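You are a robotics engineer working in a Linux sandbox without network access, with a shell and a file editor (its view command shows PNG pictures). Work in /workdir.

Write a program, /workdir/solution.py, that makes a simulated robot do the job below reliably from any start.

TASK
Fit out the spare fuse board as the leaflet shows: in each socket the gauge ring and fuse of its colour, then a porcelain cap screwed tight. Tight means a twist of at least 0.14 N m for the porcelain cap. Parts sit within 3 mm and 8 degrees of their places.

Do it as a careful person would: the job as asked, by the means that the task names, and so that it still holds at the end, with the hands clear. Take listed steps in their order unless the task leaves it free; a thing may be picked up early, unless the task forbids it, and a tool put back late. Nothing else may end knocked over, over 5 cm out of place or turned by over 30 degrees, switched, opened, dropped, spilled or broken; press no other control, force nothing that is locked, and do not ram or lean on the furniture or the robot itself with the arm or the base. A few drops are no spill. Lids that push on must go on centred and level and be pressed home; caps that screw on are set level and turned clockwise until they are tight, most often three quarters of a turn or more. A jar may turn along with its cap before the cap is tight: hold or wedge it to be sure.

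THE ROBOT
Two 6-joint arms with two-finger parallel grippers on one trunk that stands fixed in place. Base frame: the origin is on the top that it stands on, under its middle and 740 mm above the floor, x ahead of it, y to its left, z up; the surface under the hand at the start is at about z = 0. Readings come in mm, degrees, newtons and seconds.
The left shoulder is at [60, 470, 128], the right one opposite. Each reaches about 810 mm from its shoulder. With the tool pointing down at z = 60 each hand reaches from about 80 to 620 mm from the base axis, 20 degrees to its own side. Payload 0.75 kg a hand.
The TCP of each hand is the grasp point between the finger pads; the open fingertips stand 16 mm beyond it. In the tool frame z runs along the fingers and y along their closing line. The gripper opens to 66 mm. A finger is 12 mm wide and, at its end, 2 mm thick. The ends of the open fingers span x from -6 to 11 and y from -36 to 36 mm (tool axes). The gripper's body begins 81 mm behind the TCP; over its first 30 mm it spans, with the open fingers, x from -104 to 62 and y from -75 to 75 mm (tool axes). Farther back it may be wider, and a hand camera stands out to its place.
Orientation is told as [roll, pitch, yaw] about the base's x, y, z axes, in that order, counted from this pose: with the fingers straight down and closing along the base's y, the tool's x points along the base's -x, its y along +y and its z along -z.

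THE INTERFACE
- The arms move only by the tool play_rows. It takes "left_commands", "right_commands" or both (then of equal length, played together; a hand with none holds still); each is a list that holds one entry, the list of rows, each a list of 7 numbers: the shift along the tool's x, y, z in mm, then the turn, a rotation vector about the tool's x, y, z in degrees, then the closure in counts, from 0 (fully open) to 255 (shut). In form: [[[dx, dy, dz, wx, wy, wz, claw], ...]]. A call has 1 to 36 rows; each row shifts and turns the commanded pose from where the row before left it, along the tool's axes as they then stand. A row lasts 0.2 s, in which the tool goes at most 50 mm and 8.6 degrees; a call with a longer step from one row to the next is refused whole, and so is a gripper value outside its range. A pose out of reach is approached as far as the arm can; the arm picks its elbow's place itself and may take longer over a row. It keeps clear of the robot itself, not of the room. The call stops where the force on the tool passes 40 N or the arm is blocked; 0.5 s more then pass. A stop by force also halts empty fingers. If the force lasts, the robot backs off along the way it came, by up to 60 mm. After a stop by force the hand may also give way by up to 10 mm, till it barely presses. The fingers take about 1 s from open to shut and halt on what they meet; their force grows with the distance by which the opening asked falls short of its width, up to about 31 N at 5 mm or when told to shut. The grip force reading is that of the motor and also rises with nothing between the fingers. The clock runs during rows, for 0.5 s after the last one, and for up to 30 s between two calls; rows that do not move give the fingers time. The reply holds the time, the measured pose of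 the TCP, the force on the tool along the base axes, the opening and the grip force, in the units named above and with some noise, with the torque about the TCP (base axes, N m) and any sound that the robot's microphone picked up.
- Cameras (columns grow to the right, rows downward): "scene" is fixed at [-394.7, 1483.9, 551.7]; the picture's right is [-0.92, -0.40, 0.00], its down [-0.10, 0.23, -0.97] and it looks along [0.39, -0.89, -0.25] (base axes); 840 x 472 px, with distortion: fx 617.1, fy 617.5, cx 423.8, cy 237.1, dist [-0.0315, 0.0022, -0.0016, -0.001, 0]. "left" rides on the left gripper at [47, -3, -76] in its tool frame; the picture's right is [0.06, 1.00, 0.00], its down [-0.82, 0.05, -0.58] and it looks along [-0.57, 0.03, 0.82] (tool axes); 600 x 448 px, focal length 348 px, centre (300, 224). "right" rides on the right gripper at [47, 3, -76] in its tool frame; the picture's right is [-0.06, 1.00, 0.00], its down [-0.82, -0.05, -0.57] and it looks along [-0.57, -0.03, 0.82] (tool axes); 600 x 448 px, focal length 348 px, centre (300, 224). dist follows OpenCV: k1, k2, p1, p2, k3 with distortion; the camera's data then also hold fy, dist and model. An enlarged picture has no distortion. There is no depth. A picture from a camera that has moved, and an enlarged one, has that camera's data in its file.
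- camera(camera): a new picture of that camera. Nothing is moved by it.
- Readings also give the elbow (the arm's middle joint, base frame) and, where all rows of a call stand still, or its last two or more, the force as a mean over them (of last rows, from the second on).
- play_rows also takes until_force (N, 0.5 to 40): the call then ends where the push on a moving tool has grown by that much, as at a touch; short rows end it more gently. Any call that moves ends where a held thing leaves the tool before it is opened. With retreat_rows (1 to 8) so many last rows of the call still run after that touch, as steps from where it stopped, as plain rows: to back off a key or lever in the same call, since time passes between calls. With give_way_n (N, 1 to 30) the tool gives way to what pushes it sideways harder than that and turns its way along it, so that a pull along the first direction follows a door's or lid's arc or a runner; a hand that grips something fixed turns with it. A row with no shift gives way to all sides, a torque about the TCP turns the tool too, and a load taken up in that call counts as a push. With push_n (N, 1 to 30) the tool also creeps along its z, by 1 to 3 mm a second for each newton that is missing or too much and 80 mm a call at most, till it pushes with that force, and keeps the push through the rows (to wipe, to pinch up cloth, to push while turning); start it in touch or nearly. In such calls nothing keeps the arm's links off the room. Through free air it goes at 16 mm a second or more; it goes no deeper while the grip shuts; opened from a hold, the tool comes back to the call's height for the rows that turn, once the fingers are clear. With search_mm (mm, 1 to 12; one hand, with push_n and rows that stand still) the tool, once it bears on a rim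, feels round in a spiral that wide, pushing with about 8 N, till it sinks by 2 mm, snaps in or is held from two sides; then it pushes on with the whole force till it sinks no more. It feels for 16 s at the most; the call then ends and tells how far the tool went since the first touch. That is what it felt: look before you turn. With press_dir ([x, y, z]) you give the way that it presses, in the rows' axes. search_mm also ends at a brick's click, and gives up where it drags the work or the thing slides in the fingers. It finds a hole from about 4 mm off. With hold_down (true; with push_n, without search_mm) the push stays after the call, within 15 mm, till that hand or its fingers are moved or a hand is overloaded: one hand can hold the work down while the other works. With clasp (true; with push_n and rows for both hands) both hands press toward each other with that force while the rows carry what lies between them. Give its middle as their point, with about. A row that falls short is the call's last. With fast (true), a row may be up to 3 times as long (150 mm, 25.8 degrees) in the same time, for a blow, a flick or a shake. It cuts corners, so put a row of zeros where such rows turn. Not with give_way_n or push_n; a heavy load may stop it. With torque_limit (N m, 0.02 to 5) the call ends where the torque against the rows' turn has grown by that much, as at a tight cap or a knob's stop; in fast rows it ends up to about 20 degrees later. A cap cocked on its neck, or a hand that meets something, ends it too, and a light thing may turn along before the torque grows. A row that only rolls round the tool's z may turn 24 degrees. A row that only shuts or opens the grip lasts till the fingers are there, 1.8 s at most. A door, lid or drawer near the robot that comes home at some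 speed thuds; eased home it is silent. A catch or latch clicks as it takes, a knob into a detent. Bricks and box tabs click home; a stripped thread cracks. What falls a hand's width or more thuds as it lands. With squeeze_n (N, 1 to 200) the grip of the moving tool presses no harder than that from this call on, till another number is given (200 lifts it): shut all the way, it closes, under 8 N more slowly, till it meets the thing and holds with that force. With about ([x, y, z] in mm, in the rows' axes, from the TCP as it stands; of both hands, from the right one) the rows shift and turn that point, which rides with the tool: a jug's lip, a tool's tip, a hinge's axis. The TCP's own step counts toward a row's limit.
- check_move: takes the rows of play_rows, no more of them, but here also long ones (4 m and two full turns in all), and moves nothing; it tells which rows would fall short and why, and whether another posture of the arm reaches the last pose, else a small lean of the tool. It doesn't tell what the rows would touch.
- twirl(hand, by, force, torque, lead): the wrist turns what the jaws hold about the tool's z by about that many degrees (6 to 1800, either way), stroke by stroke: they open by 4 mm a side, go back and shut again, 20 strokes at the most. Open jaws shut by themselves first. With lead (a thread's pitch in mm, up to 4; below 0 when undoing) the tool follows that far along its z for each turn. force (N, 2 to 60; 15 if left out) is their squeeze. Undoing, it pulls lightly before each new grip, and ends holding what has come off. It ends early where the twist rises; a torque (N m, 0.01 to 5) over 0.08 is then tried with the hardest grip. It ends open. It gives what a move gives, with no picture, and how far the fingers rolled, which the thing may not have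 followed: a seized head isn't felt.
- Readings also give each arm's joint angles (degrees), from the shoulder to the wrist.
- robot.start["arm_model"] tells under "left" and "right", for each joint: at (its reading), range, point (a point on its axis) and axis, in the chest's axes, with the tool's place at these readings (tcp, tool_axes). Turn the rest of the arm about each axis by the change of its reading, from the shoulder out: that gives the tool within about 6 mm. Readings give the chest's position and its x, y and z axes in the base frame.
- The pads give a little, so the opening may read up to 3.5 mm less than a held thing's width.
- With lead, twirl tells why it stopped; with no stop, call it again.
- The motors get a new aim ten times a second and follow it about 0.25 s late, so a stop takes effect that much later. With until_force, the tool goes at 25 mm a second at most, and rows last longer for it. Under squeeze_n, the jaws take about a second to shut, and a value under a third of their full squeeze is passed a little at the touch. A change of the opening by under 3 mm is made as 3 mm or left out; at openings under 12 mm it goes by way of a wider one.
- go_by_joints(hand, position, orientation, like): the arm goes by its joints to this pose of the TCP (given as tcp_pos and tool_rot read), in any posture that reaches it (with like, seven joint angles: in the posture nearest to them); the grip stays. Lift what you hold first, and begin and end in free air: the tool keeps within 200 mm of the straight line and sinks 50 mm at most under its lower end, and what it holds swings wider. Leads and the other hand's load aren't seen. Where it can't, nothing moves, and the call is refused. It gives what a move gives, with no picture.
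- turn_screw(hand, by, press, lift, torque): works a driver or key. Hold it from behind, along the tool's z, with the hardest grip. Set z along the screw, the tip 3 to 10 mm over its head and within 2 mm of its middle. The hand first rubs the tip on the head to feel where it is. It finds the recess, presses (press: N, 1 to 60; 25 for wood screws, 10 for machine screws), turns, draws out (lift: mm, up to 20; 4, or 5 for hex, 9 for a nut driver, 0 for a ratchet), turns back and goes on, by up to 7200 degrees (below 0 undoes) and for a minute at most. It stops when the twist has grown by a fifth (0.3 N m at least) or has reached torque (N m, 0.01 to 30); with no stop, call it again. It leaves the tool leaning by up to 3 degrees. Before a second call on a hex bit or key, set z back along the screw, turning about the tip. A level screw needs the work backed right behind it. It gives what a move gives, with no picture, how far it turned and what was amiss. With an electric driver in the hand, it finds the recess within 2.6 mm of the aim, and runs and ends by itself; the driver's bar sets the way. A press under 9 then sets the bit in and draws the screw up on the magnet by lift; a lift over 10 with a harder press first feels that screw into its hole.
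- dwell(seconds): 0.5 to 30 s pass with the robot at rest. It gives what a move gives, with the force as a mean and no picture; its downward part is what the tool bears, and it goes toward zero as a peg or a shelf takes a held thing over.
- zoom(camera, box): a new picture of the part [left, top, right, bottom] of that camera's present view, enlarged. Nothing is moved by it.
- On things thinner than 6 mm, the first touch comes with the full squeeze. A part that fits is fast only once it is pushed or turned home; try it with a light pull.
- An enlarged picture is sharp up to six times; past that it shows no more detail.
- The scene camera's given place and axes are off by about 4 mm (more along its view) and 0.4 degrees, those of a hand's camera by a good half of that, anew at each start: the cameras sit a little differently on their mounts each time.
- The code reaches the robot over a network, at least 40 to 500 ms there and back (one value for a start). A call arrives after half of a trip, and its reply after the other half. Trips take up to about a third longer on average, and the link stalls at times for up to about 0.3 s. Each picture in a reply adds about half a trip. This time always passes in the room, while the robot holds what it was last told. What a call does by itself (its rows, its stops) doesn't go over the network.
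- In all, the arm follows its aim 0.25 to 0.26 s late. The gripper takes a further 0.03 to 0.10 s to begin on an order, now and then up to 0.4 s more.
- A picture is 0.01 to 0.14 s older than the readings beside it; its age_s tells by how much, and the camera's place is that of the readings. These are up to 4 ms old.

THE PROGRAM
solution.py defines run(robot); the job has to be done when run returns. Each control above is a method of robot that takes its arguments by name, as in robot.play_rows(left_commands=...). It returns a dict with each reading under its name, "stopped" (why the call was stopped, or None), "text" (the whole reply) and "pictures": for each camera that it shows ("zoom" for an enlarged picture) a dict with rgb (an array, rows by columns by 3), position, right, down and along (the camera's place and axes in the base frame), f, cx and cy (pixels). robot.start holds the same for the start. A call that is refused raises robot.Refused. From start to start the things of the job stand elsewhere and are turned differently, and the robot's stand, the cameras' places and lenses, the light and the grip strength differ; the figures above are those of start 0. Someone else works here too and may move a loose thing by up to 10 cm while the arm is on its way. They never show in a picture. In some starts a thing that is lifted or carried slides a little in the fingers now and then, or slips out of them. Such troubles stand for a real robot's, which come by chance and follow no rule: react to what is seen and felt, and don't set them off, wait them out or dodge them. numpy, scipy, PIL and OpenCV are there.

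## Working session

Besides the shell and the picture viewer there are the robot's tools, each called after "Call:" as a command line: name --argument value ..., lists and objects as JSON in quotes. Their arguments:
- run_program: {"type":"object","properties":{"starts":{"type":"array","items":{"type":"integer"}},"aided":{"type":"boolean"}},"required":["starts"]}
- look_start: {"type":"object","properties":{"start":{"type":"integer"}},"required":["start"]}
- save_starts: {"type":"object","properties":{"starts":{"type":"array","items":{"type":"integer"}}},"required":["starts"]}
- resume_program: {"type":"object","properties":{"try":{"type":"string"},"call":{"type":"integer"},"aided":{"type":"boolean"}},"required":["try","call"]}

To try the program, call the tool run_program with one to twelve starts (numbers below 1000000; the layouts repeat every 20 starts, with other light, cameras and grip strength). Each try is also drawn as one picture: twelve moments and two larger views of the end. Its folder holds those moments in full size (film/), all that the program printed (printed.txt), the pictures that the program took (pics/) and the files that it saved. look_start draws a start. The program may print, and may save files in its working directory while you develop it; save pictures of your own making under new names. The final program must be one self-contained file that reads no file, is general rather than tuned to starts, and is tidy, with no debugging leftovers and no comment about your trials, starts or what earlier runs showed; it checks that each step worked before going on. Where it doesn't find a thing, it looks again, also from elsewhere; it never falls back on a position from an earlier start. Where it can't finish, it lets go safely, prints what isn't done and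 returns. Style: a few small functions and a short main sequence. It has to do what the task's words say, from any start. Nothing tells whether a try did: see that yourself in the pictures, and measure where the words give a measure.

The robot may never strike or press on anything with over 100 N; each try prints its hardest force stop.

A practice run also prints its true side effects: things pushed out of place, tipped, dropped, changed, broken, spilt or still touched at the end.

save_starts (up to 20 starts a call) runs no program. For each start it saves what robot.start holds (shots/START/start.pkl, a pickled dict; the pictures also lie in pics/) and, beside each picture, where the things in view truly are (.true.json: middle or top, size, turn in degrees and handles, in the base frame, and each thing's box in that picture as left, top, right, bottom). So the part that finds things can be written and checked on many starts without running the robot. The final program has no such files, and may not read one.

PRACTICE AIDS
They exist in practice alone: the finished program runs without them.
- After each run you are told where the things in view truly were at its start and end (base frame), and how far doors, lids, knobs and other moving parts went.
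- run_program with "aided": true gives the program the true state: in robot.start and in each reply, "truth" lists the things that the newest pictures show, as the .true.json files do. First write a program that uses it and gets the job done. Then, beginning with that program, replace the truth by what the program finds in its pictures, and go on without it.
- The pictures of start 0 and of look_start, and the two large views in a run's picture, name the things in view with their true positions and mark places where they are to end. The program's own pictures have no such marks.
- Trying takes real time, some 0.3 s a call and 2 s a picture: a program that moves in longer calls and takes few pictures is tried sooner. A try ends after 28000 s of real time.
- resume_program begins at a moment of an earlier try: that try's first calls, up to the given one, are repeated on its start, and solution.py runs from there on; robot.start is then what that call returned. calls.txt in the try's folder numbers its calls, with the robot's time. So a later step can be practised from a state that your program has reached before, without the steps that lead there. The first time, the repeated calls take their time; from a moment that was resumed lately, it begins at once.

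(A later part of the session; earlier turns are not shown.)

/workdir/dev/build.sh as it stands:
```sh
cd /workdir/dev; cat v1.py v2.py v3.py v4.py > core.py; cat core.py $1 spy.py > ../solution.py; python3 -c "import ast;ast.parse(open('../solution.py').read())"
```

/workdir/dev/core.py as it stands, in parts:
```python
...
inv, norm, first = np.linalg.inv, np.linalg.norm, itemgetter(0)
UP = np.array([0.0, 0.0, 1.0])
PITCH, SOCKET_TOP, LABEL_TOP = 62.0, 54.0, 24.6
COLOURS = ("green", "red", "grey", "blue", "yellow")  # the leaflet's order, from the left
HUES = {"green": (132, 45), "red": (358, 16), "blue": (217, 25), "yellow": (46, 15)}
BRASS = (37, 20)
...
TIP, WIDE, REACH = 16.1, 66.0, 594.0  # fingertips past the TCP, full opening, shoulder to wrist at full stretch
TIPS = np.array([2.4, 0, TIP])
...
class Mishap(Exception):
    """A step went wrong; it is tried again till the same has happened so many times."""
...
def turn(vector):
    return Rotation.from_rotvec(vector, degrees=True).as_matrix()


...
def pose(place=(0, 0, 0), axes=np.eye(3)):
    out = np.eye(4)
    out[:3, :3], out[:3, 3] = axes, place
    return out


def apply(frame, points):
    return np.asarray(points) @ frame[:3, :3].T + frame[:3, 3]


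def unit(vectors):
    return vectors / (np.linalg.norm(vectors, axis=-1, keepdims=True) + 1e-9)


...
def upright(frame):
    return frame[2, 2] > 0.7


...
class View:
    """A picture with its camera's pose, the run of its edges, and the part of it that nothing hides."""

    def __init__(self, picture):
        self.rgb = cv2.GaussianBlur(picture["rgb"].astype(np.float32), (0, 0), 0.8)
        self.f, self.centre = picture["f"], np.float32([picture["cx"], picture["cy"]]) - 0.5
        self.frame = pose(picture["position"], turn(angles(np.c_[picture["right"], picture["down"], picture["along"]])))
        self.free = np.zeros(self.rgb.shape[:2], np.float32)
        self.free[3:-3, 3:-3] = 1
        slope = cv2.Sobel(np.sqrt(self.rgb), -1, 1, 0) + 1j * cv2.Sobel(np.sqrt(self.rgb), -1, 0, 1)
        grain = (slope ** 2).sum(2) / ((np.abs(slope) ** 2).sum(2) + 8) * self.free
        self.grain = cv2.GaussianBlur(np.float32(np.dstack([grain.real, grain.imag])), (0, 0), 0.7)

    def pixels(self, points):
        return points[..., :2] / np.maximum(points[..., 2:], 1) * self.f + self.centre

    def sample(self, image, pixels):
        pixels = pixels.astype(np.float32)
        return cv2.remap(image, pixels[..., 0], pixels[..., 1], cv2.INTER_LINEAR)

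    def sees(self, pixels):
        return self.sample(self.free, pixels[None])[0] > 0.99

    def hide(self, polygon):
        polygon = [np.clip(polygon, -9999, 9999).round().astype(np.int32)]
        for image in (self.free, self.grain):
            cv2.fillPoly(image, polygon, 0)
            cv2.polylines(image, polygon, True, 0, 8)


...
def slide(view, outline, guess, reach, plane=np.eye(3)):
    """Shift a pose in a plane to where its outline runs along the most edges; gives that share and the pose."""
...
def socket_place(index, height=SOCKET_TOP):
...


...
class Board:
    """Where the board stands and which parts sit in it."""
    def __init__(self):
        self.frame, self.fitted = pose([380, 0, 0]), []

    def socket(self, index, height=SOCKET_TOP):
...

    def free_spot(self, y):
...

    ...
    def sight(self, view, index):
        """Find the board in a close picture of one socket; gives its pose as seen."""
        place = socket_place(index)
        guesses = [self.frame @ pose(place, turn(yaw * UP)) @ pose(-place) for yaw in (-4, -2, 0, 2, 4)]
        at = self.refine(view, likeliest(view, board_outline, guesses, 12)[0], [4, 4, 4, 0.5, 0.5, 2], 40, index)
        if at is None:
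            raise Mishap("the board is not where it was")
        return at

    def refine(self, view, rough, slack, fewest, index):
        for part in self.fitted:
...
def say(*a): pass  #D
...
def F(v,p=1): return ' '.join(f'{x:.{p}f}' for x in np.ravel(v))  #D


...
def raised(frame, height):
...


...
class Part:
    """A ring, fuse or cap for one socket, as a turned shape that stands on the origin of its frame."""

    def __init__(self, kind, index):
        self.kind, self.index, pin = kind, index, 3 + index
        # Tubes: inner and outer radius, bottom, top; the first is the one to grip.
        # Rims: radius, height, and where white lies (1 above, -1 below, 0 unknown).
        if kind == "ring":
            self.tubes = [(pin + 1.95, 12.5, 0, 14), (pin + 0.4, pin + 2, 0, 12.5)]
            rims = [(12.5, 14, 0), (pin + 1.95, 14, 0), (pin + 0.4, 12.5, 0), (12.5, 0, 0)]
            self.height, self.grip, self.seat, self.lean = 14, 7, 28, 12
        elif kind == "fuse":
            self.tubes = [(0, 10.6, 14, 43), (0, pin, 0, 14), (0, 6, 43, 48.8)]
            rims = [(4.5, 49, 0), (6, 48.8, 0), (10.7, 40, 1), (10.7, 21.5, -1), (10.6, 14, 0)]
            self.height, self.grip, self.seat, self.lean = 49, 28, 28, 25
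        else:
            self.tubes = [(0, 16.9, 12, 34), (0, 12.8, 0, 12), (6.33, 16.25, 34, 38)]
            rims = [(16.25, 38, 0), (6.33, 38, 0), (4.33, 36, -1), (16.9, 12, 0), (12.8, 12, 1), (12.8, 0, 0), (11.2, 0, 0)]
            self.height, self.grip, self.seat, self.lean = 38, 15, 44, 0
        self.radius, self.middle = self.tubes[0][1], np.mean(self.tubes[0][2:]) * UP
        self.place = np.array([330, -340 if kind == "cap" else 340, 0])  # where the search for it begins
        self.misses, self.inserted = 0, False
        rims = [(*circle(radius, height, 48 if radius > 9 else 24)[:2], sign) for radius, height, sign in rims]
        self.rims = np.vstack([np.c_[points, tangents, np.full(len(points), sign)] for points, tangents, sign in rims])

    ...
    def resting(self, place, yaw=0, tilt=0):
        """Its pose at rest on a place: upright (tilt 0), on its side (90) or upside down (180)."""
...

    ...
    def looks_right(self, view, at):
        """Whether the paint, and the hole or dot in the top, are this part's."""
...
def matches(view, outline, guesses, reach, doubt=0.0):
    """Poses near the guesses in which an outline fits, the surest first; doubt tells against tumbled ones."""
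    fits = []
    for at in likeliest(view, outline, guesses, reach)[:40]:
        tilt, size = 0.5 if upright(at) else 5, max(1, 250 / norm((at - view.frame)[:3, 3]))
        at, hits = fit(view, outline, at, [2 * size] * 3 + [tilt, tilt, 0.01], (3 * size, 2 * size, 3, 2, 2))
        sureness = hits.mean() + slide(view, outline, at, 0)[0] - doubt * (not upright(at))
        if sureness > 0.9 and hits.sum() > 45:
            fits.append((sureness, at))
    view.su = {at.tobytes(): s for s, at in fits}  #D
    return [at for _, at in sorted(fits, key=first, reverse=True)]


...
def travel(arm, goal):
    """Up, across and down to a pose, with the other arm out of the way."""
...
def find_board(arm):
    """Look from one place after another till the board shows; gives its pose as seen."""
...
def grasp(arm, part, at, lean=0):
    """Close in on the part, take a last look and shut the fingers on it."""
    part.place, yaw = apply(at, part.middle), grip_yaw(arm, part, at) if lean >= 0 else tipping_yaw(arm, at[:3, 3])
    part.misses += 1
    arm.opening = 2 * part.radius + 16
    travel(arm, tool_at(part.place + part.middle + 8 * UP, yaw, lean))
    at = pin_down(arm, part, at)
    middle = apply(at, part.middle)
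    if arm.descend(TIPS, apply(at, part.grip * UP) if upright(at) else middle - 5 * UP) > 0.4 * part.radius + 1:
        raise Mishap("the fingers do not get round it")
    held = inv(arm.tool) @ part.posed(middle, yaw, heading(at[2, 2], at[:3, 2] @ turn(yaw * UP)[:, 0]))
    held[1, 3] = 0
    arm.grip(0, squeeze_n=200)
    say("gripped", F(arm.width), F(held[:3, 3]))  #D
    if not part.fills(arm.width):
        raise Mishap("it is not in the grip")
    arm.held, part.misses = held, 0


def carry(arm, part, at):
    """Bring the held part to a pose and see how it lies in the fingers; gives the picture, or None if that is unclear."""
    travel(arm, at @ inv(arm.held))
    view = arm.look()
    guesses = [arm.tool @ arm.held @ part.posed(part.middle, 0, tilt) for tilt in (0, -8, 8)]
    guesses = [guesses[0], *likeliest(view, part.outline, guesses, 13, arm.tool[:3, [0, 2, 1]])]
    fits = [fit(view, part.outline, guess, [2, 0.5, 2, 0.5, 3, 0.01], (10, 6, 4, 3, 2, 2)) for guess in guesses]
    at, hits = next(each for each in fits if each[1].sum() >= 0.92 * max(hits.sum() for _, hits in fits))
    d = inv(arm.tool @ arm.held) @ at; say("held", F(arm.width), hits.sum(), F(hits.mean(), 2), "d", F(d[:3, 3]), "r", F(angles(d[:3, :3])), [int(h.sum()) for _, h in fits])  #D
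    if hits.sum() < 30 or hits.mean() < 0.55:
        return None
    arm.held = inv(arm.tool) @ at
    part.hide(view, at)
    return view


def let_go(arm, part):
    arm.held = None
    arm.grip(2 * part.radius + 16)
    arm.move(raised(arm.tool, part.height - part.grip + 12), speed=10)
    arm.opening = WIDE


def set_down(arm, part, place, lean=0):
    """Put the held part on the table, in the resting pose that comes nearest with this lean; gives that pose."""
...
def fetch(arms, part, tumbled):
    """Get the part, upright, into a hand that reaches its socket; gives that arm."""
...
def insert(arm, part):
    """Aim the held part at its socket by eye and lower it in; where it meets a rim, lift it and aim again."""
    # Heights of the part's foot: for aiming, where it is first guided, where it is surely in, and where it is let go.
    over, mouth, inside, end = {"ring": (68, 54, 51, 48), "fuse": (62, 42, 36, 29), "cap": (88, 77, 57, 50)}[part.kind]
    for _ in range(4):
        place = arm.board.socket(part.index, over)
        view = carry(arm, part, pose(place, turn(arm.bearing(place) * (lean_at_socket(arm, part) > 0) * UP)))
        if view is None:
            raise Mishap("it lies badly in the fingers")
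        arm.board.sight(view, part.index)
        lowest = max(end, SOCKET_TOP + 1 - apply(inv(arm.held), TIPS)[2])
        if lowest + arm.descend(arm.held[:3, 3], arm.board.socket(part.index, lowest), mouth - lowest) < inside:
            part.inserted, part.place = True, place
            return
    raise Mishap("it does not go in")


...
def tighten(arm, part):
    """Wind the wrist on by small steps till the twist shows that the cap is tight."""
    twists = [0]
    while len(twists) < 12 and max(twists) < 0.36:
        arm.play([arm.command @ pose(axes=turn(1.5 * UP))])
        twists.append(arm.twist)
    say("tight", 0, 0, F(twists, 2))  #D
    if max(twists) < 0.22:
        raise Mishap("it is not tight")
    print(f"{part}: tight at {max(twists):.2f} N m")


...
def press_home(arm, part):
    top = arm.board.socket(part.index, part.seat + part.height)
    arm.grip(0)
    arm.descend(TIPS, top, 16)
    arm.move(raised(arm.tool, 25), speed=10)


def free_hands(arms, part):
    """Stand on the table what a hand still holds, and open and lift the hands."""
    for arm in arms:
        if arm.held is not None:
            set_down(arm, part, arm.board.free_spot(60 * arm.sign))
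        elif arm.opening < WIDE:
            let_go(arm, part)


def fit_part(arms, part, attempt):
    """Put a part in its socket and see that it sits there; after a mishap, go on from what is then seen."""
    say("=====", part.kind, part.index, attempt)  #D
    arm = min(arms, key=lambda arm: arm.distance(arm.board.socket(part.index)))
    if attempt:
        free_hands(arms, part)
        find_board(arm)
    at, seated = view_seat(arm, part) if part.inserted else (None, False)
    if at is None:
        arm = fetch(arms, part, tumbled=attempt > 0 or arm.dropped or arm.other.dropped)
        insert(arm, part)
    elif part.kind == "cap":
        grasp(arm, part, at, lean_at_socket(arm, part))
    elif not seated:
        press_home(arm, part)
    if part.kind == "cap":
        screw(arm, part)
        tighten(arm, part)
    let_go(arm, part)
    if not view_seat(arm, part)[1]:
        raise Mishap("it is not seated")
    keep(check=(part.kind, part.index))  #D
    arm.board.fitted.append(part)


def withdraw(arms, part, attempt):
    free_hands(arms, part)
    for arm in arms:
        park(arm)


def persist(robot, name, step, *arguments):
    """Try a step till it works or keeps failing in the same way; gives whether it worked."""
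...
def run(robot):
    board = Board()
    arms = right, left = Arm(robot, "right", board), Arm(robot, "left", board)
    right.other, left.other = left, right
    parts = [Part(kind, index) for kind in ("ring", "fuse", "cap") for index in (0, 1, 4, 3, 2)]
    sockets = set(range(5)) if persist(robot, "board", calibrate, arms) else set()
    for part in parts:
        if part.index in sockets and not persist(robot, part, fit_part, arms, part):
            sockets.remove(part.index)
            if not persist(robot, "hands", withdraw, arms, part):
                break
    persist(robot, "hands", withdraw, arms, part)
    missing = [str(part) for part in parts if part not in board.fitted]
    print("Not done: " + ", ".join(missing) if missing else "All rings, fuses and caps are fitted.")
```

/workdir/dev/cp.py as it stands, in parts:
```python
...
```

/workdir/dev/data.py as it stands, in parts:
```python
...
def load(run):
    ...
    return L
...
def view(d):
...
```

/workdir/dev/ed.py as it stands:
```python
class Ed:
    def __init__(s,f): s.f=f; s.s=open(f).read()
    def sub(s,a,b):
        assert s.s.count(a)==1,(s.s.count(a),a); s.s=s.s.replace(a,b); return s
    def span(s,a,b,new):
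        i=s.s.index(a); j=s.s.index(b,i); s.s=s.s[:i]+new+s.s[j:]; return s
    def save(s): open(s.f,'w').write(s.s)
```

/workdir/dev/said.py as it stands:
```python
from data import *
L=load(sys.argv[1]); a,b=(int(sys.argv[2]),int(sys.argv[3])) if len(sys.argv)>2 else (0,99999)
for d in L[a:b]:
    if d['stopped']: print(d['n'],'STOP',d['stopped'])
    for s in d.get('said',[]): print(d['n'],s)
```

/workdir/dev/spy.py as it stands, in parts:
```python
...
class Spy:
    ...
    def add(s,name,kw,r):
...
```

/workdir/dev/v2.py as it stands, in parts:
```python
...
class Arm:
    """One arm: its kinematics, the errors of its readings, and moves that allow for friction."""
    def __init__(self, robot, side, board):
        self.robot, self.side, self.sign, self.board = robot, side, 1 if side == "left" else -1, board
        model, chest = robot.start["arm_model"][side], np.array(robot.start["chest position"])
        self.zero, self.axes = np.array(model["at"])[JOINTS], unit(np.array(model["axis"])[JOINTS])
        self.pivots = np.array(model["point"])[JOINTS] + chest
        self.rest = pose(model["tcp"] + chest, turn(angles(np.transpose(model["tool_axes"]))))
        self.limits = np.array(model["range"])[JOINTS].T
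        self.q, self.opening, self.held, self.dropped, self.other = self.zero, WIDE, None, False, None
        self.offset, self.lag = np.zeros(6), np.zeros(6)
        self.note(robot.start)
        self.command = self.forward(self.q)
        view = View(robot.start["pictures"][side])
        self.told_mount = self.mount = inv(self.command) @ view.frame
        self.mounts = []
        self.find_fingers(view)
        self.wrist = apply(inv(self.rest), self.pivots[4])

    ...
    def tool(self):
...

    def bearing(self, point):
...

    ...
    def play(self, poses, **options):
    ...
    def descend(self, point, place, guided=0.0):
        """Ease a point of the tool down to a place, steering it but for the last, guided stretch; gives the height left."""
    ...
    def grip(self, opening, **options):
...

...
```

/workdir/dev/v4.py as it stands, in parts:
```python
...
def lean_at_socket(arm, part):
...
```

View /workdir/dev/m.png

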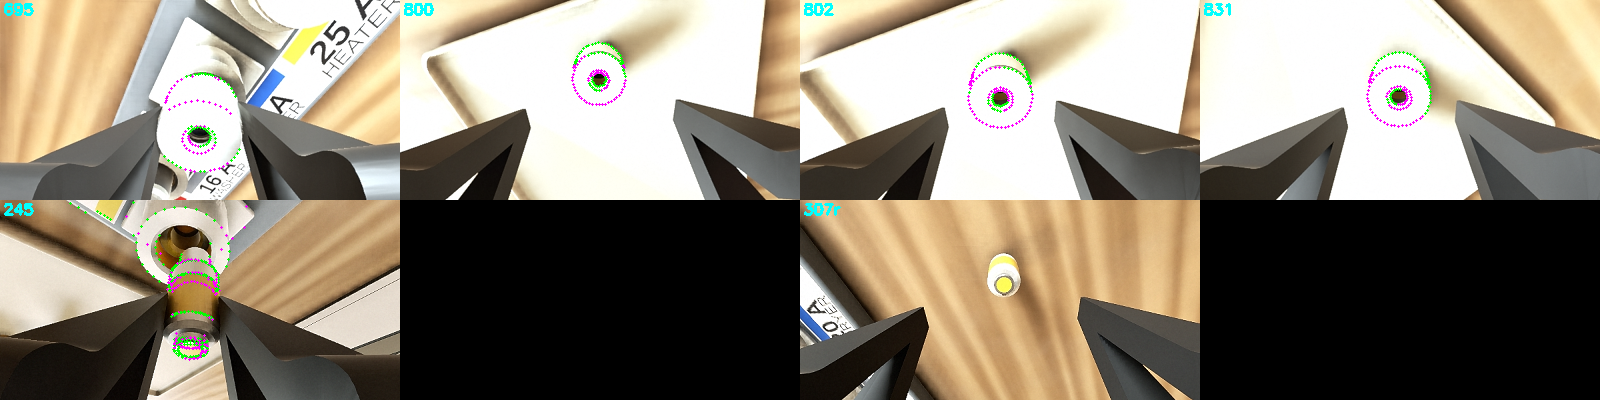

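```bash
cd /workdir/dev; cat tq3.py; for s in 36107 35085 33042 37132; do python3 tq3.py 027_start$s | cut -c1-200; done; cat > c5.py <<'E'
from data import *
import core,cv2
from core import *
L=load('027_start39178'); d=L[307]; v=view(d); p=Part('fuse',4)
at=p.resting(np.array([220,0,0]))
for m in matches(v,p.outline,[at],16):
    seen=inv(v.frame)@m
    px=lambda P: v.sample(v.rgb,v.pixels(apply(seen,np.array([P])))[None])[0,0]
    e=unit(inv(seen)[:2,3])*10.6
    print(F(m[:3,3]),v.su[m.tobytes()],p.looks_right(v,m),px([*e,30]),px([*e,18]),px([2,0,49]))
E
python3 c5.py
```

```text
from data import *
from core import Rotation,DOWN
for run in sys.argv[1:]:
  for dd in sorted(glob.glob(f'/workdir/runs/{run}*')):
    L=pickle.load(open(glob.glob(dd+'/**/log.pkl',recursive=True)[0],'rb')); out=[]
    def st(d):
        s='left' if 'left_commands' in d['kw'] else 'right'
        c=min([t for t in d['truth'] if t['name']=='porcelain cap'],key=lambda t:np.linalg.norm(np.subtract(t['centre'],d[s+'_tcp_pos']))); b=[t for t in d['truth'] if t['name']=='spare fuse board'][0]
        return c['yaw']-b['yaw'],-100*(Rotation.from_euler('xyz',d[s+'_tool_rot'],degrees=True).as_matrix()@DOWN)[:,2]@d[s+'_torque']
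    for d in L:
        for s in d.get('said',[]):
            if s.startswith('held'): h=d['n']
            if s.startswith('tight'):
                n=d['n']
                while not L[n]['stopped']: n-=1
                y0=st(L[h+1])[0]
                T=[((y0-st(x)[0]-620)%360+620,st(x)[1]) for x in L[n:d['n']+1]]
                out.append(f"{T[0][0]:.0f}>{T[-1][0]:.0f}:{max(t[1] for t in T):.0f}")
    print(dd.split('_start')[-1],*out)
36107 810>810:44 808>809:47 803>810:40 955>970:16 828>829:28 809>809:53
35085 804>806:45 814>822:45 803>805:37 800>800:26 821>825:42
33042 808>810:38 802>810:37 810>811:42 818>820:30 806>810:32
37132 809>810:50 811>811:54 803>805:37 805>806:31 825>825:53
221.1 0.5 1.4 1.749354204616031 False [254.73 254.68 121.99] [254.63 254.28 234.71] [254.45 251.63  89.9 ]
```

```bash
cd /workdir/dev; for d in ../runs/027_*; do python3 said.py $(basename $d) | grep " tight 0" | awk -v d=$(basename $d) 'NF>12{print d,$0}'; done | cut -c1-130; n=$(python3 said.py 027_start35085 | grep " tight 0" | sed -n 4p | cut -d' ' -f1); python3 cp.py 027_start35085 $((n-22)) $((n+1)) | cut -c1-130
```

```text
027_start17696 539 tight 0 0 0.00 -0.04 0.17 0.33 0.30 0.27 0.28 0.26 0.19 0.23 0.20 0.13
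027_start17696 613 tight 0 0 0.00 -0.03 0.23 0.31 0.33 0.34 0.32 0.31 0.53
027_start31000 797 tight 0 0 0.00 -0.09 0.14 0.29 0.30 0.27 0.28 0.32 0.45
027_start32021 750 tight 0 0 0.00 -0.11 0.13 0.28 0.27 0.29 0.29 0.34 0.45
027_start32021 822 tight 0 0 0.00 -0.09 0.13 0.24 0.26 0.29 0.31 0.27 0.41
027_start33042 661 tight 0 0 0.00 -0.01 0.23 0.24 0.28 0.31 0.30 0.30 0.36 0.37
027_start33042 840 tight 0 0 0.00 -0.09 0.13 0.30 0.29 0.29 0.25 0.23 0.25 0.18 0.16 0.27
027_start33042 950 tight 0 0 0.00 -0.08 0.12 0.28 0.30 0.27 0.32 0.26 0.29 0.24 0.24 0.17
027_start34063 791 tight 0 0 0.00 -0.10 0.19 0.29 0.27 0.29 0.31 0.34 0.46
027_start35085 810 tight 0 0 0.00 -0.06 0.14 0.27 0.29 0.34 0.30 0.29 0.35 0.45
027_start35085 954 tight 0 0 0.00 0.04 0.26 0.24 0.20 0.19 0.19 0.19 0.12 0.09 0.16 0.21
027_start36107 635 tight 0 0 0.00 -0.10 0.19 0.31 0.31 0.29 0.28 0.25 0.40
027_start36107 735 tight 0 0 0.00 0.04 0.09 0.09 0.10 0.14 0.11 0.09 0.11 0.06 0.12 0.16
027_start36107 776 tight 0 0 0.00 -0.09 0.16 0.28 0.24 0.21 0.24 0.21 0.09 0.15 0.09 0.09
027_start37132 686 tight 0 0 0.00 -0.00 0.21 0.25 0.19 0.17 0.14 0.07 0.07 0.12 0.18 0.31
027_start38155 623 tight 0 0 0.00 0.04 0.24 0.30 0.29 0.27 0.29 0.29 0.35 0.44
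932 r 2 dz 0.0 wz -0 | 418.4 -118.1 88.8 | -2 -1 -168 | f 11 9 -0 tz 0.08 w 33.4 | 422 -115 67 y-166 t0 | 402 -54 -85 
933 pic moving 1.9
934 pic regrip 2.3 -0.2 33.8
935 r 36 dz 3.6 wz 246 | 422.8 -119.5 85.8 | -0 2 -53 | f 12 11 0 tz 0.07 w 33.4 | 422 -115 65 y-52 t0 | 402 -54 -85 
936 r 8 dz 0.8 wz 54 | 420.2 -120.0 85.3 | -2 1 -108 | f 11 10 2 tz 0.08 w 33.4 | 422 -115 64 y-107 t0 | 402 -54 -85  stroke 706 1
937 r 2 dz 0.0 wz -0 | 418.0 -116.9 85.3 | -2 1 -108 | f 8 8 0 tz 0.01 w 46.4 | 422 -115 64 y-107 t0 | 402 -54 -85 
938 r 36 dz -4.5 wz -246 | 416.7 -113.8 88.5 | 0 -2 138 | f 12 12 1 tz -0.03 w 46.4 | 422 -115 64 y-107 t0 | 402 -54 -85 
939 r 8 dz -0.0 wz -54 | 416.4 -115.3 88.2 | -2 -1 -168 | f 13 13 -1 tz -0.01 w 46.4 | 422 -115 64 y-107 t0 | 402 -54 -85 
940 r 2 dz 0.0 wz -0 | 418.4 -118.0 88.6 | -2 -1 -168 | f 8 6 -0 tz 0.02 w 33.5 | 422 -115 64 y-105 t0 | 402 -54 -85 
941 pic moving 1.9
942 pic regrip 2.3 -0.1 33.7
943 r 36 dz 3.7 wz 246 | 420.5 -114.5 87.5 | 1 -2 94 | f 5 6 5 tz -0.14 w 33.5 | 422 -115 63 y157 t0 | 402 -54 -85 stopped in row 
944 r 1 dz 0.0 wz 1 | 420.5 -114.5 87.4 | 1 -2 93 | f 10 9 5 tz 0.05 w 33.5 | 422 -115 63 y157 t0 | 402 -54 -85 
945 r 1 dz 0.0 wz 2 | 420.5 -114.5 87.5 | 1 -2 93 | f -0 0 0 tz 0.26 w 33.5 | 422 -115 63 y157 t0 | 402 -54 -85 
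946 r 1 dz 0.0 wz 1 | 420.6 -114.6 87.5 | 1 -2 92 | f -5 -5 0 tz 0.23 w 33.5 | 422 -115 63 y157 t0 | 402 -54 -85 
947 r 1 dz 0.0 wz 2 | 420.7 -114.6 87.5 | 1 -2 90 | f 2 1 0 tz 0.21 w 33.4 | 422 -115 63 y157 t0 | 402 -54 -85 
948 r 1 dz 0.0 wz 1 | 420.8 -114.7 87.5 | 1 -2 88 | f 3 2 1 tz 0.2 w 33.4 | 422 -115 63 y157 t0 | 402 -54 -85 
949 r 1 dz 0.0 wz 1 | 420.8 -114.8 87.5 | 1 -2 87 | f 1 1 0 tz 0.19 w 33.3 | 422 -115 63 y157 t0 | 402 -54 -85 
950 r 1 dz 0.0 wz 1 | 420.9 -114.8 87.5 | 2 -2 85 | f 1 1 0 tz 0.19 w 33.2 | 422 -115 63 y157 t0 | 402 -54 -85 
951 r 1 dz 0.0 wz 1 | 421.0 -114.9 87.5 | 2 -2 84 | f -0 -2 0 tz 0.12 w 33.0 | 422 -115 63 y157 t0 | 402 -54 -85 
952 r 1 dz 0.0 wz 2 | 421.0 -114.9 87.5 | 2 -2 82 | f -1 -2 -1 tz 0.09 w 32.8 | 422 -115 63 y157 t0 | 402 -54 -85 
953 r 1 dz 0.0 wz 1 | 421.0 -115.0 87.5 | 2 -1 81 | f -8 -8 0 tz 0.15 w 32.8 | 422 -115 63 y157 t0 | 402 -54 -85 
954 r 1 dz -0.0 wz 1 | 421.2 -115.1 87.5 | 2 -1 80 | f -6 -7 1 tz 0.2 w 32.7 | 422 -115 63 y157 t0 | 402 -54 -85  tight 0 0 0.00 0
```

```bash
cd /workdir/dev; cat > e2.py <<'E'
from ed import Ed
e=Ed('v1.py')
e.sub('"yellow": (46, 15)','"yellow": (51, 20)')
e.sub('''        slope = cv2.Sobel(''','''        self.glare = cv2.blur(np.float32(self.rgb.min(2) > 245), (81, 81))
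        slope = cv2.Sobel(''')
e.sub('''the run of its edges, and the part''','''the run of its edges, its glare, and the part''')
e.sub('pose([380, 0, 0]), []','pose([380, 0, 0]), set()')
e.save()
e=Ed('v2.py')
e.sub('''        self.q, self.opening, self.held, self.dropped, self.other = self.zero, WIDE, None, False, None
''','''        self.q, self.opening, self.other = self.zero, WIDE, None
        self.part, self.held, self.dropped = None, None, False
''')
e.save()
e=Ed('v3.py')
e.sub('''        sureness = hits.mean() + slide(view, outline, at, 0)[0] - doubt * (not upright(at))
''','''        glare = view.sample(view.glare, view.pixels(apply(inv(view.frame) @ at, [[25 * UP]]))).item()
        sureness = hits.mean() + slide(view, outline, at, 0)[0] + (0.35 * glare if upright(at) else -doubt)
''')
e.sub('''the surest first; doubt tells against tumbled ones."""''','''the surest first; glare excuses lost edges, doubt tells against tumbling."""''')
e.save()
e=Ed('v4.py')
e.sub('''def carry(arm, part, at):
    """Bring the held part to a pose and see how it lies in the fingers; gives the picture, or None if that is unclear."""
    travel(arm, at @ inv(arm.held))
''','''def see_held(arm, part):
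    """See how the part lies in the fingers; gives the picture, or None if that is unclear."""
''')
e.sub('''def let_go(arm, part):
''','''def carry(arm, part, at):
    travel(arm, at @ inv(arm.held))
    return see_held(arm, part)


def is_cocked(arm, part):
    return see_held(arm, part) is not None and (arm.tool @ arm.held)[2, 2] < np.cos(np.radians(6))


def let_go(arm, part):
''')
e.sub('''where it meets a rim, lift it and aim again."""''','''where it meets a rim or cocks, lift it and aim again."""''')
e.sub('''        if lowest + arm.descend(arm.held[:3, 3], arm.board.socket(part.index, lowest), mouth - lowest) < inside:
            part.inserted, part.place = True, place
''','''        part.offered = True
        foot = lowest + arm.descend(arm.held[:3, 3], arm.board.socket(part.index, lowest), mouth - lowest)
        if foot < inside and not (part.kind == "cap" and is_cocked(arm, part)):
            part.inserted, part.place = True, place
''')
e.sub('''    while len(twists) < 12 and max(twists) < 0.36:
        arm.play([arm.command @ pose(axes=turn(1.5 * UP))])
''','''    while len(twists) < 19 and max(twists) < 0.36:
        arm.play([arm.command @ pose(axes=turn(1.5 * UP))], squeeze_n=200)
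''')
e.sub('max(twists) < 0.22','max(twists) < 0.25')
e.sub('def free_hands(arms, part):','def free_hands(arms):')
e.sub('''            set_down(arm, part, arm.board.free_spot(60 * arm.sign))
        elif arm.opening < WIDE:
            let_go(arm, part)
''','''            set_down(arm, arm.part, arm.board.free_spot(60 * arm.sign))
        elif arm.opening < WIDE:
            let_go(arm, arm.part)
''')
e.sub('''    if attempt:
        free_hands(arms, part)
        find_board(arm)
''','''    arm.board.fitted.discard(part)
    if attempt:
        free_hands(arms)
        find_board(arm)
    arm.part = arm.other.part = part
''')
e.sub('''    if at is None:
        arm = fetch(''','''    if at is None:
        if part.offered and part.fuse:  # a cap that has come off again may have taken its fuse along
            fit_part(arms, part.fuse, attempt)
            arm.part = arm.other.part = part
        arm = fetch(''')
e.sub('arm.board.fitted.append(part)','arm.board.fitted.add(part)')
e.sub('''def withdraw(arms, part, attempt):
    free_hands(arms, part)
''','''def withdraw(arms, attempt):
    free_hands(arms)
''')
e.sub('''    parts = [Part(kind, index) for kind in ("ring", "fuse", "cap") for index in (0, 1, 4, 3, 2)]
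''','''    parts = [Part(kind, index) for kind in ("ring", "fuse") for index in (0, 1, 4, 3, 2)]
    parts += [Part("cap", fuse.index, fuse) for fuse in parts[5:]]
''')
e.sub('''            if not persist(robot, "hands", withdraw, arms, part):''','''            if not persist(robot, "hands", withdraw, arms):''')
e.sub('''    persist(robot, "hands", withdraw, arms, part)
    missing''','''    persist(robot, "hands", withdraw, arms)
    missing''')
# simpler bookkeeping: a hand notes its part when it narrows its fingers
e.sub('''    arm.part = arm.other.part = part
    at, seated''','''    at, seated''')
e.sub('''            arm.part = arm.other.part = part
''','')
e.sub('''    arm.opening = 2 * part.radius + 16
    travel''','''    arm.part, arm.opening = part, 2 * part.radius + 16
    travel''')
e.sub('''    top = arm.board.socket(part.index, part.seat + part.height)
    arm.grip(0)
    arm.descend(TIPS, top, 16)
''','''    arm.part = part
    arm.grip(0)
    arm.descend(TIPS, arm.board.socket(part.index, part.seat + part.height), 16)
''')
e.save()
e=Ed('v3.py')
e.sub('''    def __init__(self, kind, index):
        self.kind, self.index, pin = kind, index, 3 + index
''','''    def __init__(self, kind, index, fuse=None):
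        self.kind, self.index, self.fuse, pin = kind, index, fuse, 3 + index
''')
e.sub('self.misses, self.inserted = 0, False','self.misses, self.offered, self.inserted = 0, False, False')
e.save()
E
python3 e2.py; sh build.sh; cat > c6.py <<'E'
from data import *
import core,cv2
from core import *
L=load('027_start36107'); p=Part('cap',4)
for n,pl in((695,[404,-6,50]),(800,[280,-271,8]),(802,[280,-271,8]),(831,[280,-271,8])):
    v=view(L[n]); print(n,[(F(m[:3,3]),F(v.su[m.tobytes()],2)) for m in matches(v,p.outline,[pose(pl)],7)])
E
python3 c6.py; python3 c5.py; cat t10.py | head -60
```

```text
695 [('401.0 -0.7 48.1', '1.16')]
800 [('280.9 -270.6 8.1', '1.16')]
802 [('281.3 -270.5 6.5', '1.02')]
831 [('281.1 -271.3 7.3', '1.09')]
221.1 0.5 1.4 1.780347956797561 True [254.73 254.68 121.99] [254.63 254.28 234.71] [254.45 251.63  89.9 ]

# recovery test: open the fingers once, early in the carry, for some parts; no caps
_carry=carry; DROP={('ring',1):(0,0),('ring',3):(-20,-60),('fuse',0):(0,0),('fuse',4):(-60,-20),('fuse',2):(-110,-70)}
def carry(arm,part,at):
    d=DROP.pop((part.kind,part.index),None)
    if d is not None:
        up=raised(arm.tool,60); arm.move(up,pose([*d,10])@up,speed=18); say('DROP',part); arm.grip(50); arm.grip(0)
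    return _carry(arm,part,at)
_fit=fit_part
def fit_part(arms,part,attempt):
    if part.kind!='cap': _fit(arms,part,attempt)
```

```bash
cd /workdir/dev; cat > c7.py <<'E'
from data import *
import core
from core import *
from multiprocessing import Pool
def job(r):
    L=load(r.split('/')[-1]); out=[]; kind=None
    for d in L:
        for s in d.get('said',[]):
            if s.startswith('====='): kind=s.split()[1:]
            if s.startswith('seat'):
                i=int(kind[1]); row=[kind[0],float(s.split()[1]),0]
                if kind[0]!='cap':
                    p=Part({'ring':'fuse','fuse':'cap'}[kind[0]],i); v=view(d); b=Board(); b.frame=d['board']
                    seat,rim=pose(socket_place(i,p.seat)),SOCKET_TOP-p.seat
                    try: home=b.sight(deepcopy(v),i)@seat
                    except Mishap: continue
                    o=partial(p.outline,screens=[(11.5,21.7,-30,rim-1)])
                    row[2]=max(slide(v,o,raised(home,z),3 if p.kind=='fuse' else 1.5)[0] for z in range(-5,20))
                out.append(row)
    return out
with Pool(4) as p: R=sum(p.map(job,sorted(glob.glob('../runs/027_*'))),[])
for k in('ring','fuse','cap'):
    A=np.array([r[1:] for r in R if r[0]==k]); print(k,len(A),'own low',F(np.sort(A[:,0])[:9],2),'| next part falsely, high',F(np.sort(A[:,1])[-5:],2))
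E
python3 c7.py
```

```text
ring 60 own low 0.41 0.48 0.49 0.52 0.56 0.56 0.56 0.57 0.57 | next part falsely, high 0.37 0.38 0.39 0.40 0.43
fuse 60 own low 0.64 0.64 0.66 0.67 0.69 0.71 0.71 0.71 0.71 | next part falsely, high 0.40 0.40 0.41 0.42 0.43
cap 70 own low 0.15 0.15 0.15 0.16 0.17 0.17 0.53 0.58 0.62 | next part falsely, high 0.00 0.00 0.00 0.00 0.00
```

```bash
cd /workdir/dev; for d in ../runs/019_* ../runs/02[012]_*; do python3 said.py $(basename $d) | awk '/=====/{k=$3} / seat /&&k=="fuse"{print $3}'; done | sort -n | head -8 | tr '\n' ' '
cat > e3.py <<'E'
from ed import Ed
e=Ed('v3.py'); e.sub('self.misses, self.offered, self.inserted = 0, False, False','self.misses, self.inserted = 0, False'); e.save()
e=Ed('v4.py')
e.sub('''        part.offered = True
''','''        part.inserted = part.kind == "cap"  # it meets its fuse on the way down
''')
e.sub('if part.offered and part.fuse:','if part.inserted and part.fuse:')
e.save()
E
python3 e3.py
cat > t11.py <<'E'
# test: first aim of every cap is off by 3..4 mm; the red fuse is left out and its cap's first descent fails
_descend=Arm.descend; OFF={0:(3,0),4:(-3.5,0),3:(3.5,1),2:(0,3.5)}; SKIP=[1]; FAIL=[1]
def descend(s,point,place,guided=0.0):
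    cap=s.held is not None and s.part.kind=='cap' and guided>20
    if cap: place=place+turn(s.bearing(place)*(lean_at_socket(s,s.part)>0)*UP)@np.r_[OFF.pop(s.part.index,(0,0)),0]
    r=_descend(s,point,place,guided)
    if cap and s.part.index in FAIL: FAIL.clear(); raise Mishap('test')
    return r
Arm.descend=descend
_fit=fit_part
def fit_part(arms,part,attempt):
    if part.kind=='fuse' and part.index in SKIP: SKIP.clear(); part.inserted=True; part.place=arms[0].board.socket(1); return
    _fit(arms,part,attempt)
_cocked=is_cocked
def is_cocked(arm,part):
    r=_cocked(arm,part); say('cocked',r,F(np.degrees(np.arccos((arm.tool@arm.held)[2,2])))); return r
E
sh build.sh t11.py
```

```text
0.57 0.58 0.65 0.65 0.66 0.66 0.66 0.67 
```

Call:
run_program --starts '[35085,36107,32021,37132]' --aided true

```text
start 35085: the program ran to its end; ended at 1520 s after 969 calls; force stops 0; side effects: none; picture: runs/028_start35085/film.png
truly, at the start (base frame, mm): spare fuse board middle [403.0, -55.0, 27.0], turned -85.0 degrees; gauge ring middle [305.0, 254.0, 12.0], turned -94.0 degrees; fuse cartridge middle [464.0, 302.0, 32.0], turned -94.0 degrees; gauge ring middle [384.0, 373.0, 12.0], turned -94.0 degrees; fuse cartridge middle [457.0, 214.0, 32.0], turned -94.0 degrees; gauge ring middle [344.0, 311.0, 12.0], turned -94.0 degrees; fuse cartridge middle [471.0, 390.0, 32.0], turned -94.0 degrees; gauge ring middle [314.0, 374.0, 12.0], turned -94.0 degrees; fuse cartridge middle [461.0, 258.0, 32.0], turned -94.0 degrees; gauge ring middle [374.0, 244.0, 12.0], turned -94.0 degrees; fuse cartridge middle [467.0, 346.0, 32.0], turned -94.0 degrees; porcelain cap middle [228.0, -387.0, 24.0], turned -96.0 degrees; porcelain cap middle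 [232.0, -487.0, 24.0], turned -87.0 degrees; porcelain cap middle [335.0, -395.0, 24.0], turned -91.0 degrees; porcelain cap middle [402.0, -336.0, 24.0], turned -91.0 degrees; porcelain cap middle [399.0, -456.0, 24.0], turned -91.0 degrees
truly, at the end (base frame, mm): spare fuse board middle [404.0, -54.0, 27.0], turned -85.0 degrees; fuse cartridge middle [407.0, 72.0, 53.0], turned -108.0 degrees; fuse cartridge middle [412.0, 10.0, 53.0], turned -147.0 degrees; gauge ring middle [417.0, -53.0, 35.0], turned 108.0 degrees; fuse cartridge middle [417.0, -53.0, 53.0], turned -158.0 degrees; gauge ring middle [423.0, -116.0, 35.0], turned 104.0 degrees; fuse cartridge middle [423.0, -116.0, 53.0], turned 79.0 degrees; porcelain cap middle [423.0, -116.0, 63.0], turned 147.0 degrees; porcelain cap middle [428.0, -179.0, 63.0], turned -167.0 degrees; porcelain cap middle [407.0, 72.0, 63.0], turned -15.0 degrees; porcelain cap middle [412.0, 10.0, 63.0], turned -124.0 degrees; porcelain cap middle [417.0, -53.0, 63.0], turned 168.0 degrees; porcelain cap tray middle [358.0, -395.0, 7.0], turned -91.0 degrees; fuse tray middle [405.0, 308.0, 11.0], turned -94.0 degrees; yellow t-shirt middle [442.0, 549.0, 32.0], its own corners (two of the hem, then the upper outer ends) [[521.0, 553.0, 1.0], [449.0, 545.0, 1.0], [393.0, 647.0, 1.0], [496.0, 472.0, 1.0]], the middle of its top edge [358.0, 571.0, 5.0], 20% lying open
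cap for the green socket: tight at 0.41 N m
cap for the red socket: test
cap for the red socket: tight at 0.45 N m
cap for the yellow socket: tight at 0.44 N m
cap for the blue socket: tight at 0.41 N m
cap for the grey socket: tight at 0.38 N m
All rings, fuses and caps are fitted.

start 36107: the program ran to its end; ended at 1663 s after 977 calls; force stops 0; side effects: none; picture: runs/028_start36107/film.png
truly, at the start (base frame, mm): spare fuse board middle [390.0, 58.0, 27.0], turned -89.0 degrees; gauge ring middle [291.0, 325.0, 12.0], turned -84.0 degrees; fuse cartridge middle [440.0, 400.0, 32.0], turned -84.0 degrees; gauge ring middle [349.0, 456.0, 12.0], turned -84.0 degrees; fuse cartridge middle [448.0, 312.0, 32.0], turned -84.0 degrees; gauge ring middle [320.0, 388.0, 12.0], turned -84.0 degrees; fuse cartridge middle [431.0, 487.0, 32.0], turned -84.0 degrees; gauge ring middle [279.0, 444.0, 12.0], turned -84.0 degrees; fuse cartridge middle [444.0, 356.0, 32.0], turned -84.0 degrees; gauge ring middle [361.0, 327.0, 12.0], turned -84.0 degrees; fuse cartridge middle [435.0, 443.0, 32.0], turned -84.0 degrees; porcelain cap middle [280.0, -276.0, 24.0], turned -158.0 degrees; porcelain cap middle [201.0, -342.0, 19.0], turned 161.0 degrees; porcelain cap middle [360.0, -282.0, 24.0], turned -90.0 degrees; porcelain cap middle [425.0, -222.0, 24.0], turned -90.0 degrees; porcelain cap middle [425.0, -342.0, 24.0], turned -90.0 degrees
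truly, at the end (base frame, mm): spare fuse board middle [388.0, 57.0, 27.0], turned -89.0 degrees; fuse cartridge middle [401.0, 120.0, 53.0], turned -84.0 degrees; fuse cartridge middle [402.0, 58.0, 53.0], turned -89.0 degrees; fuse cartridge middle [403.0, -5.0, 53.0], turned -117.0 degrees; porcelain cap middle [401.0, 121.0, 63.0], turned -143.0 degrees; porcelain cap middle [402.0, 58.0, 63.0], turned -151.0 degrees; porcelain cap middle [400.0, 184.0, 63.0], turned -36.0 degrees; porcelain cap middle [404.0, -5.0, 63.0], turned -118.0 degrees; porcelain cap middle [405.0, -68.0, 63.0], turned 164.0 degrees; fuse tray middle [380.0, 395.0, 11.0], turned -84.0 degrees; porcelain cap tray middle [385.0, -282.0, 7.0], turned -90.0 degrees; yellow t-shirt middle [442.0, 649.0, 32.0], its own corners (two of the hem, then the upper outer ends) [[521.0, 653.0, 1.0], [449.0, 645.0, 1.0], [393.0, 747.0, 1.0], [497.0, 572.0, 1.0]], the middle of its top edge [358.0, 671.0, 5.0], 20% lying open
cap for the green socket: tight at 0.59 N m
cap for the red socket: test
cap for the red socket: tight at 0.60 N m
cap for the yellow socket: tight at 0.44 N m
cap for the blue socket: tight at 0.46 N m
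cap for the blue socket: the arm stopped short
cap for the blue socket: tight at 0.49 N m
cap for the grey socket: tight at 0.45 N m
All rings, fuses and caps are fitted.

start 32021: the program ran to its end; ended at 1647 s after 1033 calls; force stops 0; side effects: none; picture: runs/028_start32021/film.png
truly, at the start (base frame, mm): spare fuse board middle [408.0, -52.0, 27.0], turned -78.0 degrees; gauge ring middle [304.0, 220.0, 12.0], turned -82.0 degrees; fuse cartridge middle [449.0, 301.0, 32.0], turned -82.0 degrees; gauge ring middle [356.0, 354.0, 12.0], turned -82.0 degrees; fuse cartridge middle [461.0, 214.0, 32.0], turned -82.0 degrees; gauge ring middle [330.0, 285.0, 12.0], turned -82.0 degrees; fuse cartridge middle [437.0, 388.0, 32.0], turned -82.0 degrees; gauge ring middle [287.0, 339.0, 12.0], turned -82.0 degrees; fuse cartridge middle [455.0, 257.0, 32.0], turned -82.0 degrees; gauge ring middle [374.0, 225.0, 12.0], turned -82.0 degrees; fuse cartridge middle [443.0, 344.0, 32.0], turned -82.0 degrees; porcelain cap middle [285.0, -385.0, 24.0], turned 70.0 degrees; porcelain cap middle [105.0, -267.0, 19.0], turned 59.0 degrees; porcelain cap middle [360.0, -382.0, 24.0], turned -90.0 degrees; porcelain cap middle [425.0, -322.0, 24.0], turned -90.0 degrees; porcelain cap middle [425.0, -442.0, 24.0], turned -90.0 degrees
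truly, at the end (base frame, mm): spare fuse board middle [408.0, -52.0, 27.0], turned -79.0 degrees; fuse cartridge middle [397.0, 74.0, 53.0], turned -79.0 degrees; fuse cartridge middle [409.0, 12.0, 53.0], turned -129.0 degrees; gauge ring middle [422.0, -50.0, 35.0], turned -174.0 degrees; fuse cartridge middle [422.0, -50.0, 53.0], turned -146.0 degrees; fuse cartridge middle [435.0, -111.0, 53.0], turned 114.0 degrees; porcelain cap middle [409.0, 13.0, 63.0], turned 27.0 degrees; porcelain cap middle [422.0, -49.0, 63.0], turned -57.0 degrees; porcelain cap middle [397.0, 74.0, 63.0], turned -17.0 degrees; porcelain cap middle [447.0, -173.0, 63.0], turned 177.0 degrees; porcelain cap middle [434.0, -111.0, 63.0], turned -158.0 degrees; porcelain cap tray middle [385.0, -382.0, 7.0], turned -90.0 degrees; fuse tray middle [389.0, 295.0, 11.0], turned -82.0 degrees; yellow t-shirt middle [442.0, 549.0, 32.0], its own corners (two of the hem, then the upper outer ends) [[521.0, 553.0, 1.0], [449.0, 545.0, 1.0], [393.0, 647.0, 1.0], [497.0, 472.0, 1.0]], the middle of its top edge [358.0, 571.0, 5.0], 20% lying open
cap for the green socket: tight at 0.50 N m
cap for the red socket: test
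cap for the red socket: tight at 0.54 N m
cap for the yellow socket: tight at 0.42 N m
cap for the blue socket: it is not where it was
cap for the blue socket: tight at 0.55 N m
cap for the grey socket: tight at 0.44 N m
All rings, fuses and caps are fitted.

start 37132: the program ran to its end; ended at 1543 s after 882 calls; force stops 0; side effects: none; picture: runs/028_start37132/film.png
truly, at the start (base frame, mm): spare fuse board middle [339.0, -9.0, 27.0], turned -88.0 degrees; gauge ring middle [235.0, 248.0, 12.0], turned -90.0 degrees; fuse cartridge middle [390.0, 308.0, 32.0], turned -90.0 degrees; gauge ring middle [305.0, 373.0, 12.0], turned -90.0 degrees; fuse cartridge middle [390.0, 220.0, 32.0], turned -90.0 degrees; gauge ring middle [270.0, 308.0, 12.0], turned -90.0 degrees; fuse cartridge middle [390.0, 396.0, 32.0], turned -90.0 degrees; gauge ring middle [235.0, 368.0, 12.0], turned -90.0 degrees; fuse cartridge middle [390.0, 264.0, 32.0], turned -90.0 degrees; gauge ring middle [305.0, 243.0, 12.0], turned -90.0 degrees; fuse cartridge middle [390.0, 352.0, 32.0], turned -90.0 degrees; porcelain cap middle [235.0, -336.0, 24.0], turned -83.0 degrees; porcelain cap middle [194.0, -424.0, 24.0], turned 23.0 degrees; porcelain cap middle [293.0, -358.0, 24.0], turned -93.0 degrees; porcelain cap middle [360.0, -301.0, 24.0], turned -93.0 degrees; porcelain cap middle [355.0, -421.0, 24.0], turned -93.0 degrees
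truly, at the end (base frame, mm): spare fuse board middle [338.0, -8.0, 27.0], turned -87.0 degrees; fuse cartridge middle [346.0, 119.0, 53.0], turned -47.0 degrees; fuse cartridge middle [349.0, 56.0, 53.0], turned -90.0 degrees; gauge ring middle [351.0, -8.0, 35.0], turned -105.0 degrees; fuse cartridge middle [352.0, -8.0, 53.0], turned -156.0 degrees; gauge ring middle [354.0, -71.0, 35.0], turned 93.0 degrees; fuse cartridge middle [354.0, -71.0, 53.0], turned 93.0 degrees; porcelain cap middle [354.0, -71.0, 63.0], turned 17.0 degrees; porcelain cap middle [352.0, -8.0, 63.0], turned -46.0 degrees; porcelain cap middle [346.0, 118.0, 63.0], turned -6.0 degrees; porcelain cap middle [349.0, 55.0, 63.0], turned -32.0 degrees; porcelain cap middle [357.0, -133.0, 63.0], turned 175.0 degrees; porcelain cap tray middle [318.0, -359.0, 7.0], turned -93.0 degrees; fuse tray middle [329.0, 311.0, 11.0], turned -90.0 degrees; yellow t-shirt middle [392.0, 599.0, 32.0], its own corners (two of the hem, then the upper outer ends) [[471.0, 603.0, 1.0], [399.0, 595.0, 1.0], [343.0, 697.0, 1.0], [446.0, 522.0, 1.0]], the middle of its top edge [308.0, 621.0, 5.0], 20% lying open
cap for the green socket: tight at 0.51 N m
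cap for the red socket: test
cap for the red socket: tight at 0.48 N m
cap for the yellow socket: tight at 0.50 N m
cap for the blue socket: tight at 0.55 N m
cap for the grey socket: tight at 0.55 N m
All rings, fuses and caps are fitted.
```

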